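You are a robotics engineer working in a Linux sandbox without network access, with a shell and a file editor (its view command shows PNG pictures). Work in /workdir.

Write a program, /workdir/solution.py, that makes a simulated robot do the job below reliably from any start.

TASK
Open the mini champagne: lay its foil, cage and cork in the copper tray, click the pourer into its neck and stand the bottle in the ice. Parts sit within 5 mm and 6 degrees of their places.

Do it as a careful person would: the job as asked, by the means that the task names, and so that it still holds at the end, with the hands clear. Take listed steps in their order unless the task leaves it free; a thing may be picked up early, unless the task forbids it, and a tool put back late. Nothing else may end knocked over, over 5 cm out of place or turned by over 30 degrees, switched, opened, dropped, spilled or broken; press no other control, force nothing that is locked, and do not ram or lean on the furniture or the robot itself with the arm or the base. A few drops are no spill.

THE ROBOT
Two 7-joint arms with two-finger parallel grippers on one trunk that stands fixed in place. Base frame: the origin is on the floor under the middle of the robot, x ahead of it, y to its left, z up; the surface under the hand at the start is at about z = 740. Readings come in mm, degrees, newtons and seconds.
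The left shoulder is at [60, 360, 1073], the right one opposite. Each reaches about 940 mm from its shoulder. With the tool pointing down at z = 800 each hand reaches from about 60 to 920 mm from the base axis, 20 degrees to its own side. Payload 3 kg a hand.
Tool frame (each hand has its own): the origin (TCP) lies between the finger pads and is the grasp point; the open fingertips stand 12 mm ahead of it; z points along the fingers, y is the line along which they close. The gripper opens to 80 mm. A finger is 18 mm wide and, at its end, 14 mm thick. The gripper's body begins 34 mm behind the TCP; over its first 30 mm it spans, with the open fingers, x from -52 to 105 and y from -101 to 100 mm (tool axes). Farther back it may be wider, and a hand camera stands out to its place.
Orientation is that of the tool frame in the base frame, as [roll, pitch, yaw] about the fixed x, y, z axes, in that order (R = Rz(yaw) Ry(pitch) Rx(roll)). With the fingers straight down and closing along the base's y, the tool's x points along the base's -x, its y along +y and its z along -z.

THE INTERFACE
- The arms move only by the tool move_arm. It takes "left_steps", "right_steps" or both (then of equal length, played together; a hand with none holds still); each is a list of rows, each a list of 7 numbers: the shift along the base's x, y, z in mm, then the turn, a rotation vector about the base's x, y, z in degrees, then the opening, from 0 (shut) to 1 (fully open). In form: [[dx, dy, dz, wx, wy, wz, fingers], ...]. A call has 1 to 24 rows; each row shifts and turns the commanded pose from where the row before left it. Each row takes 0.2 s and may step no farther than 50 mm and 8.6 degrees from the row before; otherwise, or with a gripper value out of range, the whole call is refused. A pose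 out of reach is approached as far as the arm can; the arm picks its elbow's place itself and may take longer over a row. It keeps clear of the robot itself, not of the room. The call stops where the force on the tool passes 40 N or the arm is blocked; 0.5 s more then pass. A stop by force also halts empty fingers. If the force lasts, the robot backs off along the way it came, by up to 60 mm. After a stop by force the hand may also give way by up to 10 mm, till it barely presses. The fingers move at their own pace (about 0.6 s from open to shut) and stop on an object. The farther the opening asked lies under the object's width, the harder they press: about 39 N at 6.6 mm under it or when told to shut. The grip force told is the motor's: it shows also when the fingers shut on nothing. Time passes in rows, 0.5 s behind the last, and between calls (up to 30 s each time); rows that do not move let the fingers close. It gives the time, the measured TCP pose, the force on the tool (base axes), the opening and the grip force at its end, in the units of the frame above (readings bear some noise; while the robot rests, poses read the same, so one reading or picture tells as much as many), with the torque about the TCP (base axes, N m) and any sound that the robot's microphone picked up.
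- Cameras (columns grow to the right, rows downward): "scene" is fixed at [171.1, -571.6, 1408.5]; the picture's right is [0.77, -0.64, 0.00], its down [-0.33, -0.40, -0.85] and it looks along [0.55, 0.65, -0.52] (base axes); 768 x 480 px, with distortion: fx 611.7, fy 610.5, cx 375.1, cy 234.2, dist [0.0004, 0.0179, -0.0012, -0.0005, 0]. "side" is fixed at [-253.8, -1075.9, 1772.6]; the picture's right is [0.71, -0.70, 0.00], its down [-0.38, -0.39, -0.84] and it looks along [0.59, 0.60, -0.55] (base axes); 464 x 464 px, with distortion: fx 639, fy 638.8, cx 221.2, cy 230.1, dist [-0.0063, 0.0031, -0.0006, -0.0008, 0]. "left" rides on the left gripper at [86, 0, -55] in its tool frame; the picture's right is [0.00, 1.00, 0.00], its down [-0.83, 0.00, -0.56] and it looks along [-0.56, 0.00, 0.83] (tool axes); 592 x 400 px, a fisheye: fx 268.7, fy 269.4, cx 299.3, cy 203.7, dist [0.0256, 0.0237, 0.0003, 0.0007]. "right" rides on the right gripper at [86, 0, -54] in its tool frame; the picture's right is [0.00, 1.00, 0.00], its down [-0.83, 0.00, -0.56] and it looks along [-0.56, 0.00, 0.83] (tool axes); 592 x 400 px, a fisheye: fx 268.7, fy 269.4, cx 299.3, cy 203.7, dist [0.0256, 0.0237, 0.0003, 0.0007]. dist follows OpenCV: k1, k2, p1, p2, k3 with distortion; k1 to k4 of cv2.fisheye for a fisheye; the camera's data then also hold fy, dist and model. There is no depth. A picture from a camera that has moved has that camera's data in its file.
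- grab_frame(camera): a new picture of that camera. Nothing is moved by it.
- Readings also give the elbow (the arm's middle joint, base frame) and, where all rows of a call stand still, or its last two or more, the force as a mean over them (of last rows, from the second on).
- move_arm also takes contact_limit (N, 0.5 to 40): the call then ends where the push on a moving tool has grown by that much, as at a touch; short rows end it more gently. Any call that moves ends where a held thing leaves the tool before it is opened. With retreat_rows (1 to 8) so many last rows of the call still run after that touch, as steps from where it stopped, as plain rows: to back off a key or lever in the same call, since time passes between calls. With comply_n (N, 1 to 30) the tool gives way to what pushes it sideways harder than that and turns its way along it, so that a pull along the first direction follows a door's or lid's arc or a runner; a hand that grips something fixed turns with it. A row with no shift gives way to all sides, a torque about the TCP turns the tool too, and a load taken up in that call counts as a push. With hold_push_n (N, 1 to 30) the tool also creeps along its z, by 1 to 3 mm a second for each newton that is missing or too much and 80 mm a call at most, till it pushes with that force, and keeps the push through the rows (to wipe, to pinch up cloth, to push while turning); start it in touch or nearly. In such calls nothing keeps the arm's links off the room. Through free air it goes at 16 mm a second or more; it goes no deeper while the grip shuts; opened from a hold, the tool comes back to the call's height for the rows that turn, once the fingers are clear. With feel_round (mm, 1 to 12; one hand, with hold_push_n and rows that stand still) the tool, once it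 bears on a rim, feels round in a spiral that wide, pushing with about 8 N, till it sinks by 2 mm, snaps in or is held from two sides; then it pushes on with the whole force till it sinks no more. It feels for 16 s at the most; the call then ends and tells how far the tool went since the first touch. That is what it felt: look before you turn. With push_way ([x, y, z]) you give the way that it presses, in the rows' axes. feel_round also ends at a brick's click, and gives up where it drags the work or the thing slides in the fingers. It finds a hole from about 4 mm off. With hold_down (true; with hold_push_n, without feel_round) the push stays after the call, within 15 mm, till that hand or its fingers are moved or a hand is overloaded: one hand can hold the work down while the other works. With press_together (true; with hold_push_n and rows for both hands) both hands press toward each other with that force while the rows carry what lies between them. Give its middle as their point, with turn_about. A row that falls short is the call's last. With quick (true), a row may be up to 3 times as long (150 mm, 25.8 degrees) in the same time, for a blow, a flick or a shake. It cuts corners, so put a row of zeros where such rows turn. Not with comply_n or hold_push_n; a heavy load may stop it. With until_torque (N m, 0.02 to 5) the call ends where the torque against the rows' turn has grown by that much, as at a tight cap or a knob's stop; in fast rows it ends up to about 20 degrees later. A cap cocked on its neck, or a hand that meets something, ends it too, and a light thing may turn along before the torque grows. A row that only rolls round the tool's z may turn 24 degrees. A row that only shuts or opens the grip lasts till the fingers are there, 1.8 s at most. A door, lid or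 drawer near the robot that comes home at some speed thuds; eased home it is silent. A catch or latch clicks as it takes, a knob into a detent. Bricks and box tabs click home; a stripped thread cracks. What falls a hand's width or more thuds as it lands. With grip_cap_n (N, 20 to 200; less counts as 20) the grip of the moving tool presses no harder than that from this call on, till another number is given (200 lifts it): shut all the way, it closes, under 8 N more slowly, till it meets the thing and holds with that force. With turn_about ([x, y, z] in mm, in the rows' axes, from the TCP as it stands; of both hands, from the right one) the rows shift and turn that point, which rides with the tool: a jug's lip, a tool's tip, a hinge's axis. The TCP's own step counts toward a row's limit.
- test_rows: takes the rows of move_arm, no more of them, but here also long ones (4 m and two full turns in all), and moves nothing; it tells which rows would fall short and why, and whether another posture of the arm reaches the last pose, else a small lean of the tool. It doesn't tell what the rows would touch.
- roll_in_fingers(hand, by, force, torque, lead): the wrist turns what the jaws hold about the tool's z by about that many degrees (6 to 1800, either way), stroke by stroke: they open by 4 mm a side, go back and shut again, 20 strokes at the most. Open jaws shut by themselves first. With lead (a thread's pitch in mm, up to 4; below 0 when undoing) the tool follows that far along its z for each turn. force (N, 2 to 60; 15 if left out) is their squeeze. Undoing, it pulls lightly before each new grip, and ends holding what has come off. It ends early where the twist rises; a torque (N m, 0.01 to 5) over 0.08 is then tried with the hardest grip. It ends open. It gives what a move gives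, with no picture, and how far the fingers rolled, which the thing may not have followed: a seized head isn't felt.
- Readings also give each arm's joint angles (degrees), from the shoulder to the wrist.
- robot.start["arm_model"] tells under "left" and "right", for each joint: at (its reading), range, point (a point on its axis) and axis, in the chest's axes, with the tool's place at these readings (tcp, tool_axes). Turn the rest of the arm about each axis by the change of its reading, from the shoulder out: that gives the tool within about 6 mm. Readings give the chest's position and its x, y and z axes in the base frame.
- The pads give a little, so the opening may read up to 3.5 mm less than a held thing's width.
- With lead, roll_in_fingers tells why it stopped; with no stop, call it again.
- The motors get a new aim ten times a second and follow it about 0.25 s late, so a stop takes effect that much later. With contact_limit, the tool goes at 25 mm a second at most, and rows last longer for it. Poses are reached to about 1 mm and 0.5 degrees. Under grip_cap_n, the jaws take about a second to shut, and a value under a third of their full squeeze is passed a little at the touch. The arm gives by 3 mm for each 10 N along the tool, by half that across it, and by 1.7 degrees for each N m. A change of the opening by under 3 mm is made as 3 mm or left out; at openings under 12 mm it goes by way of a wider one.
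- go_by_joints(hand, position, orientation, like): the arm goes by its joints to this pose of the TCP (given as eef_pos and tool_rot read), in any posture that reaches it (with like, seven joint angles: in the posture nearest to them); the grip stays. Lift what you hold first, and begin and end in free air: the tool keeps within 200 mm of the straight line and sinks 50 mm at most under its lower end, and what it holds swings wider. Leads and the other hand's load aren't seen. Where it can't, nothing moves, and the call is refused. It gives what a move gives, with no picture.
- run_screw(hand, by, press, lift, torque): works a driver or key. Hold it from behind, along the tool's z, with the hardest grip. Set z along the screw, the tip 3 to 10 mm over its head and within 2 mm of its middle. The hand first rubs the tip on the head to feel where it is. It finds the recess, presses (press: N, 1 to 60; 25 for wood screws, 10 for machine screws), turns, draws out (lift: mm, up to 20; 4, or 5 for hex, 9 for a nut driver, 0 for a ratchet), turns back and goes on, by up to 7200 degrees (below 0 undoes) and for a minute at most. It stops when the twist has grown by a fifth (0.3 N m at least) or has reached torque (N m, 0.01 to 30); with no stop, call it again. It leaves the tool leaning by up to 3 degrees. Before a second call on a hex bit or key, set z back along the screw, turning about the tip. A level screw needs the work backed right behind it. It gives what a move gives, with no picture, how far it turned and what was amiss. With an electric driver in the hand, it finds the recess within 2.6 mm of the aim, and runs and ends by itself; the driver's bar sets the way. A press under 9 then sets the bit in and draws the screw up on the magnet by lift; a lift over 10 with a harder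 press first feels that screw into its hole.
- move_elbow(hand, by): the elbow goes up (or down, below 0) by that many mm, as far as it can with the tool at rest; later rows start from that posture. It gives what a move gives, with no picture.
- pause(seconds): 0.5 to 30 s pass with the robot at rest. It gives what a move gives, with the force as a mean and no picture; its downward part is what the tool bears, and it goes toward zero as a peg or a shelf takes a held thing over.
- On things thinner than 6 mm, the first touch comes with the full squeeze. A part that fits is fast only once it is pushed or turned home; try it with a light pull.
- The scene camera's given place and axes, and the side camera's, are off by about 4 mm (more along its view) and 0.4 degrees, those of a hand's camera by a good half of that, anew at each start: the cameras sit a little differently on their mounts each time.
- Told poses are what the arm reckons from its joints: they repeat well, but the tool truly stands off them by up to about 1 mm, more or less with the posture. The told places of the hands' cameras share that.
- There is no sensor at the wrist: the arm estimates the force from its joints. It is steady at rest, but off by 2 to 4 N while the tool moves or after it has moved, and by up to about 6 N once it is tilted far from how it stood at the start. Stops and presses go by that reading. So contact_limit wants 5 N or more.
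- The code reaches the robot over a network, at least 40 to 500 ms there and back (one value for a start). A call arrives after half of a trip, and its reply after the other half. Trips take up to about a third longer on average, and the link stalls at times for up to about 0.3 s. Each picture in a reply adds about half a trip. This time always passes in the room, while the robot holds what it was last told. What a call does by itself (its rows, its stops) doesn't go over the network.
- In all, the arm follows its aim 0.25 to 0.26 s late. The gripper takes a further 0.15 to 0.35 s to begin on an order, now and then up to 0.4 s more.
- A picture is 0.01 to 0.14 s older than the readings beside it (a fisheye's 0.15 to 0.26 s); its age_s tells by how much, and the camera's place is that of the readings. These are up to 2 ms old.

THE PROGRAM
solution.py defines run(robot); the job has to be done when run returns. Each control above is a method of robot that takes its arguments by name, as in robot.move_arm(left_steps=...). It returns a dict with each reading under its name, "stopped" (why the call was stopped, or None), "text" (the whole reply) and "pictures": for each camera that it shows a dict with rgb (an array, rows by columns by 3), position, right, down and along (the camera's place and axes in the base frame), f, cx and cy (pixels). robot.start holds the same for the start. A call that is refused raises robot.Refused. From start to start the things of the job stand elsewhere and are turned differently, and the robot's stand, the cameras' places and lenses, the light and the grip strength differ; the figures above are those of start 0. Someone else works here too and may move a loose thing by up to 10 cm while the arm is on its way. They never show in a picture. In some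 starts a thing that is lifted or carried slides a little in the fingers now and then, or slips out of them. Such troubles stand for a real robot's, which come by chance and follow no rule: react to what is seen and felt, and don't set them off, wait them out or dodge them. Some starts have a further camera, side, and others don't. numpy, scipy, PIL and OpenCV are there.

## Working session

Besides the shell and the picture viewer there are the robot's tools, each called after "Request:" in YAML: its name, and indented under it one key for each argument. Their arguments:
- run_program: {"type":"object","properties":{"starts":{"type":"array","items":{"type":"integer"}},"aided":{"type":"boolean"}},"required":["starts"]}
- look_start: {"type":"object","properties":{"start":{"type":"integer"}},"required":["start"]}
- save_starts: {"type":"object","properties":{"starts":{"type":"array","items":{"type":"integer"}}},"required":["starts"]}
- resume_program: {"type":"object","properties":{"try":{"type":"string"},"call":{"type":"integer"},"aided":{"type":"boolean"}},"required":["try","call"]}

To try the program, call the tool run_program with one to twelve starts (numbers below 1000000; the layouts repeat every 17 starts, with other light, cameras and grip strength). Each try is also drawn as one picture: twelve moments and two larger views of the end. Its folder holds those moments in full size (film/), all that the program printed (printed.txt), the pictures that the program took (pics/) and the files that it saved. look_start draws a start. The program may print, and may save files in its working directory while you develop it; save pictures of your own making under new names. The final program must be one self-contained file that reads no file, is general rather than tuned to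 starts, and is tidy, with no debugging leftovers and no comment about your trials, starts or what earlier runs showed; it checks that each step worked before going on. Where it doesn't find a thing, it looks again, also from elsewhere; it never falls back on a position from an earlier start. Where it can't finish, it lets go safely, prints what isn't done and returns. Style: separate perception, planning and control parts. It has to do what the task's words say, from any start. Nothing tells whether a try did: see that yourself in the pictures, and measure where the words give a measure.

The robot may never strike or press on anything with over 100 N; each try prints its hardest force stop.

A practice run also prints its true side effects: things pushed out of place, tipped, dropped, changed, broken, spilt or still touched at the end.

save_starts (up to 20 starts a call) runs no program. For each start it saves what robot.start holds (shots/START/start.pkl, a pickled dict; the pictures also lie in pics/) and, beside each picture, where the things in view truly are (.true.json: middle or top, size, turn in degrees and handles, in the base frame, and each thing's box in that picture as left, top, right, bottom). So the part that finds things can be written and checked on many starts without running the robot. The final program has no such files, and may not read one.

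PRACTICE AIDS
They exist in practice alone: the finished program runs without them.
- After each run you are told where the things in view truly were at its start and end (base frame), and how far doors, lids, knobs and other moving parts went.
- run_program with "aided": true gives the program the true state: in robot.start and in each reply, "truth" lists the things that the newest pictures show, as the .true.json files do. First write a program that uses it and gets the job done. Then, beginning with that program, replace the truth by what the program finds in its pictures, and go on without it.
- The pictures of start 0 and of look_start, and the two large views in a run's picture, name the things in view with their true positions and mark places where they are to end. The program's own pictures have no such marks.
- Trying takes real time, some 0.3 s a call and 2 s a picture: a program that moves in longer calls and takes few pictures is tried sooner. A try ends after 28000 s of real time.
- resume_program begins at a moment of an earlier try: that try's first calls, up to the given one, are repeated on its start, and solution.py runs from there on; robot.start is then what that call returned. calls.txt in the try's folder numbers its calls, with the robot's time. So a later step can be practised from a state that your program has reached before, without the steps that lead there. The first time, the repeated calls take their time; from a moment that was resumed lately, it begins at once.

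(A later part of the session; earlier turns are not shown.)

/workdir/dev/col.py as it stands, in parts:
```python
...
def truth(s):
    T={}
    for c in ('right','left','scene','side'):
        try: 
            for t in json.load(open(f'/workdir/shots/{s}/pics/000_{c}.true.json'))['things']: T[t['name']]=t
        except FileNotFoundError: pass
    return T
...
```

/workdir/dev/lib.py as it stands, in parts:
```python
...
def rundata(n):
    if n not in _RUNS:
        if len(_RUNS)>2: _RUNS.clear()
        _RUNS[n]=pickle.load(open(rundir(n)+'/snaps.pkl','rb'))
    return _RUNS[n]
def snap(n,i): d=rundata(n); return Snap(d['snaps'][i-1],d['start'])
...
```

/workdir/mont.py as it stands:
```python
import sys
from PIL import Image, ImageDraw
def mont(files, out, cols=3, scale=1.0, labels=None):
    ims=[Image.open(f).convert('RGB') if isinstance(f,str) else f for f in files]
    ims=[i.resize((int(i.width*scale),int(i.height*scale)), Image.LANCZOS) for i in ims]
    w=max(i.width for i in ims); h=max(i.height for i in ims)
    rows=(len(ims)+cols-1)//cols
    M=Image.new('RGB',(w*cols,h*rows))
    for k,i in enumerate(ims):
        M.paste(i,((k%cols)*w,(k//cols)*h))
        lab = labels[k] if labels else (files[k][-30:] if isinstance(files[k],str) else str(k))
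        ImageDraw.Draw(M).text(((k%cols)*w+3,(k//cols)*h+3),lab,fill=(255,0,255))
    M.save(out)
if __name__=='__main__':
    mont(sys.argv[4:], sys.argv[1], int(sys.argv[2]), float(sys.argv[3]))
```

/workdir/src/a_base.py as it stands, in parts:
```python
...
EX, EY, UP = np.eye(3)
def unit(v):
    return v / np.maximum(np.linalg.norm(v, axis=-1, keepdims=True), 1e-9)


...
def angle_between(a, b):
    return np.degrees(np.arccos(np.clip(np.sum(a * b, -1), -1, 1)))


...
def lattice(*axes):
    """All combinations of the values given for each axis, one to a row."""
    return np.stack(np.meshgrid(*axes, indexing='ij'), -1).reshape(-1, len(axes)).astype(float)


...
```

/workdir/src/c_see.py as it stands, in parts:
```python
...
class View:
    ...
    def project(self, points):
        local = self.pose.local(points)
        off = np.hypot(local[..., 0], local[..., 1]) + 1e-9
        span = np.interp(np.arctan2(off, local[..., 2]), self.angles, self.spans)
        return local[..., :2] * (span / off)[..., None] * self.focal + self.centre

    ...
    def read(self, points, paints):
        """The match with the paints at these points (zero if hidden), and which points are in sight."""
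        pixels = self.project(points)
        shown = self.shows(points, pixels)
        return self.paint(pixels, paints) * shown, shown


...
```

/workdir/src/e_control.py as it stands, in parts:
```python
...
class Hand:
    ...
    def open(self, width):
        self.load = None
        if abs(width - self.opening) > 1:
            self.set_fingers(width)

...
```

View /tmp/a.png

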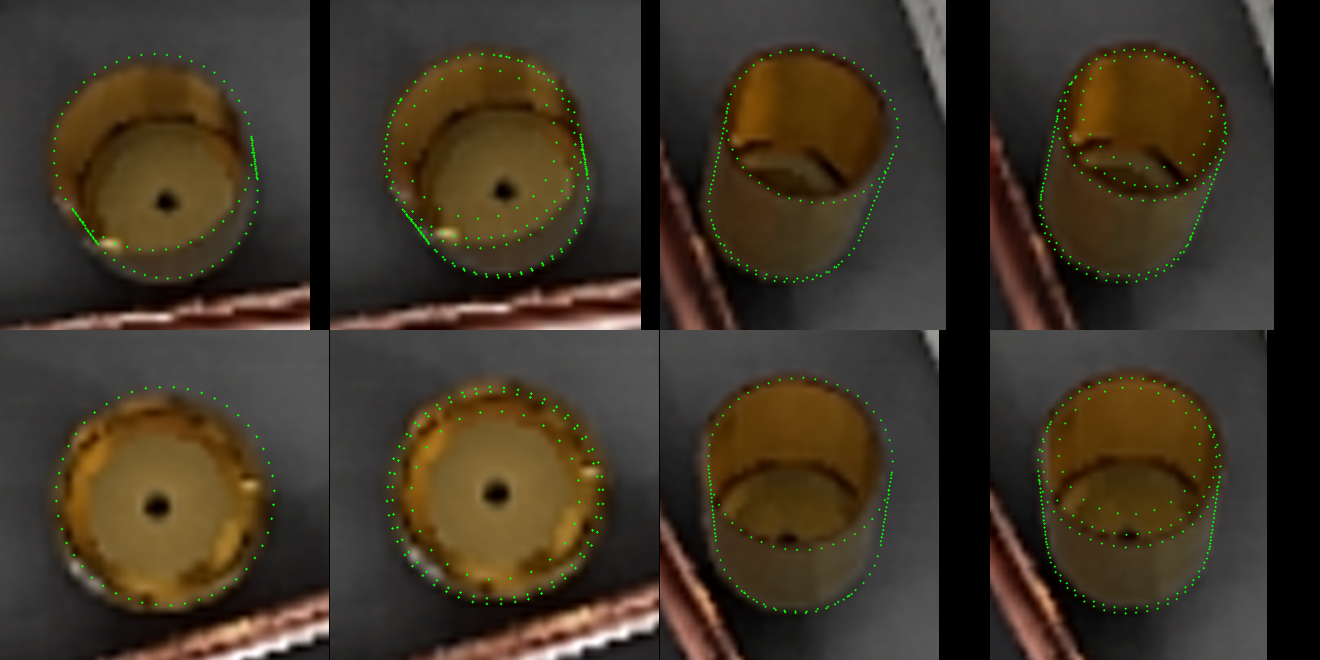

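```bash
cd /workdir && for s in 111 113 116 122 128 129 130 131; do echo "== $s"; awk '/approach foil/{f=1} /carry/{if(f)exit} f' runs/050_start$s/log.txt | grep "^  #.* r " | sed 's/.* r \([0-9J]*\) \({[^}]*}\)\? *\[[^]]* \([0-9.]*\) *\] .* w\([0-9./]*\) q\[[^]]*\]/\1\2 z\3 w\4/; s/stopped in row/S/; s/(right hand): the held thing//; s/.grip_cap_n.: /cap/; s/.contact_limit.: 7.0/cl/' | tr -s ' ' | tr '\n' '|' | cut -c1-1500; echo; done
```

```text
== 111
1 z993.5 w52.5/0 |11{cl} z943.8 w52.5/0 |1{cap20} z w34.2/20 |1{cap20} z w34.2/20 |2 z944.3 w34.2/20 |2 z945.9 w34.2/20 |2 z w34.2/20 |2 z954.2 w34.2/20 heard: pop|1 z955.4 w54.3/0 |3 z943.8 w54.3/0 |1 z944.1 w42.3/0 |1 z944.1 w34.5/5 S 1 left the tool; the commanded pose is now the measured one|14 z1008.1 w34.5/4 |14 z877.2 w34.5/4 |

== 113
1 z991.5 w54.0/0 |10{cl} z w54.0/0 |1{cap20} z943.9 w34.6/17 |1{cap20} z943.9 w34.6/16 |2 z944.4 w34.6/17 |2 z946.1 w34.6/17 |2 z947.5 w34.6/17 |2 z w34.6/17 heard: pop|1 z956.3 w53.6/0 |3 z943.4 w53.6/0 |1 z943.1 w42.6/0 |1 z943.2 w33.8/39 S 1 left the tool; the commanded pose is now the measured one|14 z1008.3 w31.7/30 heard: pop|12 z876.6 w31.7/30 |

== 116
1 z991.4 w54.1/0 |10{cl} z943.8 w54.1/0 |1{cap20} z944.3 w33.8/20 |1{cap20} z944.3 w33.8/20 |2 z944.3 w33.8/20 |2 z945.2 w33.8/20 |2 z946.8 w33.8/20 |2 z956.3 w33.8/20 heard: pop|1 z955.5 w53.8/0 |3 z944.7 w53.8/0 |1 z944.9 w42.8/0 |1 z945.2 w34.7/3 |1 z945.2 w41.6/0 |1 z944.5 w33.8/32 |14 z944.7 w33.8/32 S 1 left the tool; the commanded pose is now the measured one|1 z944.9 w53.6/0 |5 z993.3 w53.6/0 |1 z990.9 w53.6/0 |1 z992.1 w53.6/0 |11{cl} z942.8 w53.6/0 |1{cap26} z943.1 w33.8/24 |1{cap26} z943.1 w33.8/23 |2 z945.8 w33.8/24 |2 z949.3 w33.4/22 |2 z w33.1/22 |1 z w54.3/0 |2 z942.3 w54.3/0 |1 z942.5 w42.1/0 |1 z942.6 w34.5/2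 |1 z942.6 w41.6/0 |1 z942.6 w34.3/2 |1 z942.7 w41.4/0 |1 z942.7 w34.3/4 |1 z942.7 w34.3/3 |1 z942.7 w40.2/0 |1 z942.7 w33.8/5 |1 z942.7 w33.8/6 |14 z w33.8/6 |16 z877.2 w33.8/6 |

== 122
2 z986.1 w54.0/0 |11{cl} z943.4 w54.0/0 |1{cap20} z943.4 w34.2/20 |1{cap20} z943.4 w34.2/20 |2 z943.7 w34.2/20 |2 z946.7 w34.2/20 heard: pop|1 z948.6 w54.4/0 |2 z943.9 w54.4/0 |1 z943.9 w41.4/0 |1 z943.9 w41.4/0 |1 z943.9 w34.0/3 |1 z w41.9/0 |1 z w33.8/9 |14 z w33.7/40 S 1 left the tool; the commanded pose is now the measured one|1 z944.1 w53.6/0 |5 z987.8 w53.6/0 |2 z986.4 w53.6/0 |1 z986.1 w53.6/0 |1 z986.2 w53.6/0 |11{cl} z943.6 w53.6/0 |1{cap26} z943.3 w33.8/24 |1{cap26} z943.3 w33.8/24 |2 z944.4 w33.8/24 |2 z946.3 w34.0/24 |2 z949.3 w33.8/25 |2 z954.6 w33.1/25 |1 z955.3 w54.2/0 |3 z943.3 w54.2/0 |1 z943.5 w42.3/0 |1 z943.4 w34.7/1 |1 z943.4 w41.8/0 |1 z943.5 w34.0/2 |1 z943.4 w41.0/0 |1 z943.4 w34.0/8 |1 z943.4 w34.0/8 |14 z w33.3/5 S 9 left the tool; the commanded pose is now the measured one|1 z w54.4/0 |5 z1011.7 w54.4/0 |1 z986.2 w54.4/0 |10{cl} z942.7 w54.4/0 |1{cap32} z w33.7/31 |1{cap32} z w33.7/31 |2 z943.7 w33.7/32 |2 z946.2 w33.7/31 |2 z948.2 w33.7/32 |2 z953.1 w32.9/28 |2 z956.2 w32.9/29 |1 z956.4 w54.2/0 |3 z944.4 w54.2/0 |1 z944.6 w42.1/0 |1 z944.6 w34.4/0 |1 z944.6 w41.2/0 |1 z944.6 w34.0/3 |1 z944.6 w41.0/0 |1 z944.5 w34.0/4 |1 z944.5 w34.0/4 |14 z1006.9 w33.7/3 |12 z877.4 w33.7/3 |1 z w33.7/2 |

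== 128
1 z993.6 w52.5/0 |11{cl} z943.7 w52.5/0 |1{cap20} z944.1 w34.3/17 |1{cap20} z944.1 w34.3/17 |2 z944.4 w34.3/17 |2 z945.8 w34.3/17 |2 z953.7 w33.7/18 heard: pop|1 z953.5 w54.5/0 |2 z w54.5/0 |1 z943.3 w41.2/0 |1 z943.3 w41.2/0 |1 z943.4 w34.0/3 |1 z943.4 w42.2/0 |1 z943.4 w33.7/39 |14 z943.4 w33.7/39 S 1 left the tool; the commanded pose is now the measured one|1 z943.5 w53.8/0 |5 z w53.8/0 |1 z992.8 w53.8/0 |10{cl} z944.1 w53.8/0 |1{cap26} z944.6 w34.0/24 |1{cap26} z944.6 w34.0/24 |2 z945.2 w34.0/24 |2 z947.5 w34.0/24 |2 z952.8 w33.3/21 |1 z953.6 w54.5/0 |2 z944.5 w54.5/0 |1 z944.6 w42.2/0 |1 z944.8 w34.0/3 |1 z944.7 w42.2/0 |1 z944.9 w34.0/4 |14 z959.9 w33.7/4 S 6 left the tool; the commanded pose is now the measured one|1 z w53.8/0 |5 z1009.4 w53.8/0 |1 z993.2 w53.8/0 |11{cl} z943.9 w53.8/0 |1{cap32} z944.2 w33.7/31 |1{cap32} z944.2 w33.7/31 |2 z944.3 w33.7/31 |2 z946.1 w33.7/31 |2 z948.7 w33.7/31 |2 z950.1 w33.7/31 |2 z953.5 w33.7/31 |2 z959.4 w33.3/29 |2 z961.8 w33.3/28 |1 z962.1 w54.1/0 |4 z946.3 w54.1/0 |1 z946.5 w42.6/0 |1 z946.6 w34.6/0 |1 z946.5 w41.6/0 |1 z946.6 w34.0/2 |1 z946.6 w40.9/0 |1 z946.8 w33.7/4 |14 z1008.7 w33.7/3 |12 z w33.7/3 |1 z876.4 w33.7/3 |

== 129
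1 z991.6 w54.1/0 |10{cl} z943.6 w54.1/0 |1{cap20} z943.9 w33.7/18 |1{cap20} z943.9 w33.7/18 |2 z w33.7/18 |2 z948.9 w33.7/17 heard: pop|1 z949.8 w53.8/0 |2 z w53.8/0 |1 z944.1 w44.2/0 |1 z944.1 w44.2/0 |1 z944.1 w34.3/1 |1 z944.1 w41.2/0 |1 z944.1 w36.3/0 |1 z944.1 w33.7/2 |1 z944.1 w40.9/0 |1 z944.2 w33.7/2 |1 z944.2 w40.6/0 |1 z944.2 w33.7/3 |1 z944.2 w33.7/3 |1 z944.2 w39.6/0 |1 z944.3 w33.7/6 |1 z944.3 w33.7/6 |14 z w33.3/5 |13 z876.2 w33.3/5 |1 z876.6 w33.3/5 |

== 130
1 z991.5 w54.0/0 |10{cl} z943.7 w54.0/0 |1{cap20} z943.8 w34.4/18 |1{cap20} z943.8 w34.4/17 |2 z943.9 w34.4/18 |2 z944.9 w34.4/18 |2 z946.8 w34.4/18 |2 z954.3 w34.4/18 heard: pop|1 z955.4 w53.5/0 |3 z943.5 w53.5/0 |1 z943.9 w43.5/0 |1 z943.9 w43.5/0 |1 z944.1 w35.3/3 |1 z944.1 w35.3/3 |1 z944.2 w41.4/0 |1 z943.2 w35.3/4 |1 z943.2 w35.3/5 |14 z1008.6 w35.3/4 |12 z876.7 w35.3/4 |1 z877.5 w35.3/4 |

== 131
11{cl} z943.7 w52.4/0 |1{cap20} z943.3 w34.0/17 |1{cap20} z943.3 w34.0/18 |2 z943.4 w34.0/17 |2 z945.4 w34.0/17 |2 z w33.2/19 heard: pop|1 z951.6 w54.2/0 |2 z943.2 w54.2/0 |1 z943.3 w44.2/0 |1 z943.3 w44.2/0 |1 z943.4 w34.6/1 |1 z943.3 w41.4/0 |1 z943.5 w34.3/3 |1 z943.5 w41.3/0 |1 z943.6 w34.2/9 |1 z943.6 w34.2/3 |14 z w34.2/3 |13 z877.6 w34.2/4 |
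```

```bash
cd /workdir && ls runs | tr '\n' ' '; echo; ls -t dev | head -40 | tr '\n' ' '; echo; for r in runs/04[0-9]_*; do [ -f $r/log.txt ] && { echo "== $r: $(tail -n 2 $r/printed.txt | head -c 150 | tr '\n' ' ')"; awk '/approach foil/{f=1} /carry/{if(f)exit} f' $r/log.txt | grep "^  #.* r " | sed 's/.* r \([0-9J]*\) \({[^}]*}\)\? *\[.* w\([0-9./]*\) q\[[^]]*\]/\1\2 w\3/; s/stopped in row/S/; s/(right hand): the held thing//; s/.grip_cap_n.: /cap/; s/.contact_limit.: 7.0/cl/' | tr -s ' ' | tr '\n' '|' | cut -c1-260; echo; }; done
```

```text
002_start5 003_start6 004_start5 005_start5 006_start2 007_start2 008_start2 009_start2 010_start1 011_start1 012_start7 013_start14 014_start3 015_start2 019_start3 020_start3 021_start3 022_start3 023_start3 024_start0 024_start3 024_start6 025_start3 026_start2 026_start5 026_start7 026_start9 027_start9 028_start9 029_start9 030_start5 031_start1 031_start13 031_start16 031_start4 031_start5 031_start7 032_start1 033_start1 034_start7 035_start13 036_start16 037_start16 038_start1 038_start13 038_start16 038_start4 038_start5 038_start7 039_start13 040_start110 040_start112 040_start113 040_start114 040_start116 040_start117 040_start119 040_start120 040_start121 040_start122 040_start125 040_start128 041_start117 042_start117 043_start117 044_start117 045_start119 046_start117 047_start119 048_start111 048_start112 048_start113 048_start116 048_start118 048_start122 048_start125 048_start128 049_start128 050_start111 050_start113 050_start116 050_start122 050_start128 050_start129 050_start130 050_start131 051_start130 052_start130 053_start130 054_start130 
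q43.py q42.py q41.py q40.py y40.py tail.py q31.py q30.py q29.py q28.py prof3.py q27.py q26.py q25.py q24.py y21.py wire5.py wire4.py wire3.py wire2.py wire.pkl wire0.py q23.py q22.py q21.py q20.py wire.py prof2.py y20.py y6.py w12.py w15.py w14.py w13.py score.py q15.py w11.py w10.py w9.py q14.py 
== runs/040_start110: The job is done. calls 181 pictures 30 cpu 54s time 394s 
10{cl} w53.8 |1{cap20} w34.3 |14 w34.7 heard: pop|12 w34.7 |1 w34.7 |

== runs/040_start112: The job is done. calls 310 pictures 55 cpu 72s time 637s 
11{cl} w53.8 |1{cap20} w35.1 |14 w32.8 heard: pop|11 w32.8 |1 w32.8 |

== runs/040_start113: The job is done. calls 188 pictures 31 cpu 62s time 410s 
11{cl} w54.0 |1{cap20} w34.6 |14 w34.8 heard: pop|11 w34.8 |

== runs/040_start114: The job is done. calls 250 pictures 41 cpu 91s time 579s 
10{cl} w52.3 |1{cap20} w34.3 |14 w34.3 heard: pop|10 w34.3 |

== runs/040_start116: The job is done. calls 231 pictures 39 cpu 59s time 438s 
11{cl} w54.1 |1{cap20} w34.3 |14 w34.5 heard: pop|13 w34.5 |1 w34.5 |

== runs/040_start117: The job is done. calls 174 pictures 29 cpu 53s time 392s 
1 w54.0 |11{cl} w54.0 |1{cap20} w34.2 |14 w31.9 heard: pop, pop|9 w31.9 |1 w31.9 |

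== runs/040_start119: The job is done. calls 244 pictures 42 cpu 64s time 561s 
1 w54.1 |11{cl} w54.1 |1{cap20} w34.1 |14 w30.9 heard: pop, pop|12 w29.9 |1 w29.9 |1 w29.9 |

== runs/040_start120: The job is done. calls 255 pictures 46 cpu 66s time 537s 
1 w54.0 |11{cl} w54.0 |1{cap20} w34.2 |14 w34.2 heard: pop|11 w34.2 |1 w34.2 |1 w34.2 |

== runs/040_start121: The job is done. calls 177 pictures 29 cpu 56s time 397s 
1 w53.9 |10{cl} w53.9 |1{cap20} w34.1 |14 w33.2 heard: pop|10 w33.2 |1 w33.2 |

== runs/040_start122: Stopped, since the foil does not get to its place. Not done: lay the foil in the tray; lay the cage in the tray; lay the cork in the tray; click the p
1 w54.0 |10{cl} w54.0 |1{cap20} w34.0 |14 w32.8 heard: pop, pop|9 w32.2 |1 w32.2 |

== runs/040_start125: 
1 w54.0 |11{cl} w54.0 |1{cap20} w34.0 |14 w34.2 heard: pop|11 w34.2 |1 w34.2 |

== runs/040_start128: Stopped, since the bottle does not get to its place. Not done: stand the bottle in the ice; check the finished tray; move the hands clear. calls 225 p
1 w52.5 |11{cl} w52.5 |1{cap20} w34.3 |14 w33.3 heard: pop|11 w33.3 |1 w33.3 |

== runs/048_start111: rss 364 SCORE foil 1.1/z765/t0 cage 390.3/z933/t0 cork 395.4/z931/t0 bottle 280.8/z835/t0 yaws -51 -51 pourer z777 
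1 w52.2 |1 w52.2 |10{cl} w52.2 |1{cap20} w34.2 |1{cap20} w34.2 |2 w34.2 |2 w34.2 |2 w34.2 |2 w34.2 heard: pop|1 w34.2 |1 w34.2 |13 w34.5 |11 w34.5 |1 w34.5 |

== runs/048_start112: rss 471 SCORE foil 1.4/z765/t0 cage 0.4/z761/t0 cork 0.7/z761/t180 bottle 2.5/z851/t0 yaws 2 -3 pourer z962 
1 w53.8 |10{cl} w53.8 |1{cap20} w33.9 |1{cap20} w33.9 |2 w33.9 |2 w33.9 |2 w33.5 heard: pop, pop|1 w33.9 heard: snap|1 w33.9 |13 w33.9 |11 w33.9 |1 w33.9 |

== runs/048_start113: rss 480 SCORE foil 0.6/z765/t0 cage 0.4/z761/t0 cork 0.6/z761/t180 bottle 1.2/z851/t0 yaws 2 98 pourer z962 
11{cl} w54.0 |1{cap20} w34.4 |1{cap20} w34.4 |2 w34.4 |2 w34.4 |2 w34.4 |2 w34.4 |2 w34.4 |2 w34.4 heard: pop|1 w34.6 |1 w34.6 |12 w34.6 |11 w34.6 |

== runs/048_start116: rss 356 SCORE foil 533.4/z869/t55 bottle 357.1/z814/t55 yaws -69 pourer z777 

== runs/048_start118: rss 468 SCORE foil 0.7/z765/t0 cage 1.2/z761/t0 cork 2.4/z761/t180 bottle 1.1/z851/t0 yaws 1 -2 pourer z962 
1 w52.5 |11{cl} w52.5 |1{cap20} w33.8 |1{cap20} w33.8 |2 w33.8 |2 w33.8 |2 w33.8 |2 w33.8 |2 w33.8 heard: pop|1 w34.2 |1 w34.2 |12 w34.2 |10 w34.2 |

== runs/048_start122: rss 467 SCORE foil 1.4/z765/t0 cage 4.0/z761/t0 cork 1.3/z761/t180 bottle 3.6/z851/t0 yaws -1 6 pourer z962 
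1 w54.0 |1 w54.0 |10{cl} w54.0 |1{cap20} w34.0 |1{cap20} w34.0 |2 w34.0 |2 w34.0 heard: pop|1 w33.5 |1 w33.5 |13 w33.5 |9 w33.5 |1 w33.5 |

== runs/048_start125: rss 470 SCORE foil 1.3/z765/t0 cage 0.8/z761/t0 cork 2.1/z761/t180 bottle 1.8/z851/t0 yaws -1 3 pourer z962 
1 w54.0 |1 w54.0 |10{cl} w54.0 |1{cap20} w34.0 |1{cap20} w34.0 |2 w34.2 |2 w34.0 |2 w34.0 |2 w34.0 |2 w34.0 heard: pop|1 w34.2 |1 w34.2 |12 w34.4 |11 w34.4 |1 w34.4 |

== runs/048_start128: rss 396 SCORE foil 7.3/z766/t0 cork 399.6/z931/t0 bottle 283.0/z835/t0 yaws -63 pourer z777 
1 w52.5 |11{cl} w52.5 |1{cap20} w33.7 |1{cap20} w33.7 |2 w33.7 |2 w33.7 |2 w33.0 heard: pop|1 w32.3 |13 w31.7 heard: pop|1 w53.5 |5 w53.5 |2 w53.5 |1 w53.5 |10{cl} w53.5 |1{cap26} w32.0 |1{cap26} w32.0 |2 w32.0 |2 w32.0 |2 w32.0 |2 w32.0 |1 w32.7 |13 w32.7 |1 
```

```bash
cd /workdir/dev && export OMP_NUM_THREADS=1 OPENBLAS_NUM_THREADS=1 && cat > q44.py <<'EOF'
exec(open('lib.py').read())
ims=[]
for R in [(50,116),(50,122),(50,113),(50,129),(50,131)]:
    S=rundata(R)['snaps']; c=[]
    for k,x in enumerate(S):
        if x['side']=='right' and 'foil' in x['truth'] and 'foil' not in x['bases'] and not(x['load'] and x['load'][0]=='foil'):
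            t=x['truth']['foil']; e=np.array(x['picture']['position'])-t['centre']
            if np.linalg.norm(e)<330 and angle_between(unit(e),UP)>25: c.append((np.linalg.norm(e),k))
    for d,k in sorted(c)[:4]:
        s=snap(R,k+1); t=s.truth['foil']; P=np.array(t['centre'],float)+lattice(*[(-20,20)]*3)
        px=s.view.project(P); lo=np.maximum(px.min(0),0).astype(int); hi=px.max(0).astype(int)
        im=(np.clip(s.view.image[lo[1]:hi[1],lo[0]:hi[0]],0,1)*255).astype(np.uint8)
        if im.size: ims.append(Image.fromarray(im).resize((260,260),Image.BICUBIC))
W=Image.new('RGB',(1300,1040))
for k,im in enumerate(ims[:20]): W.paste(im,(k%5*260,k//5*260))
W.save('/tmp/a.png')
EOF
python q44.py
```

```text
(no output)
```

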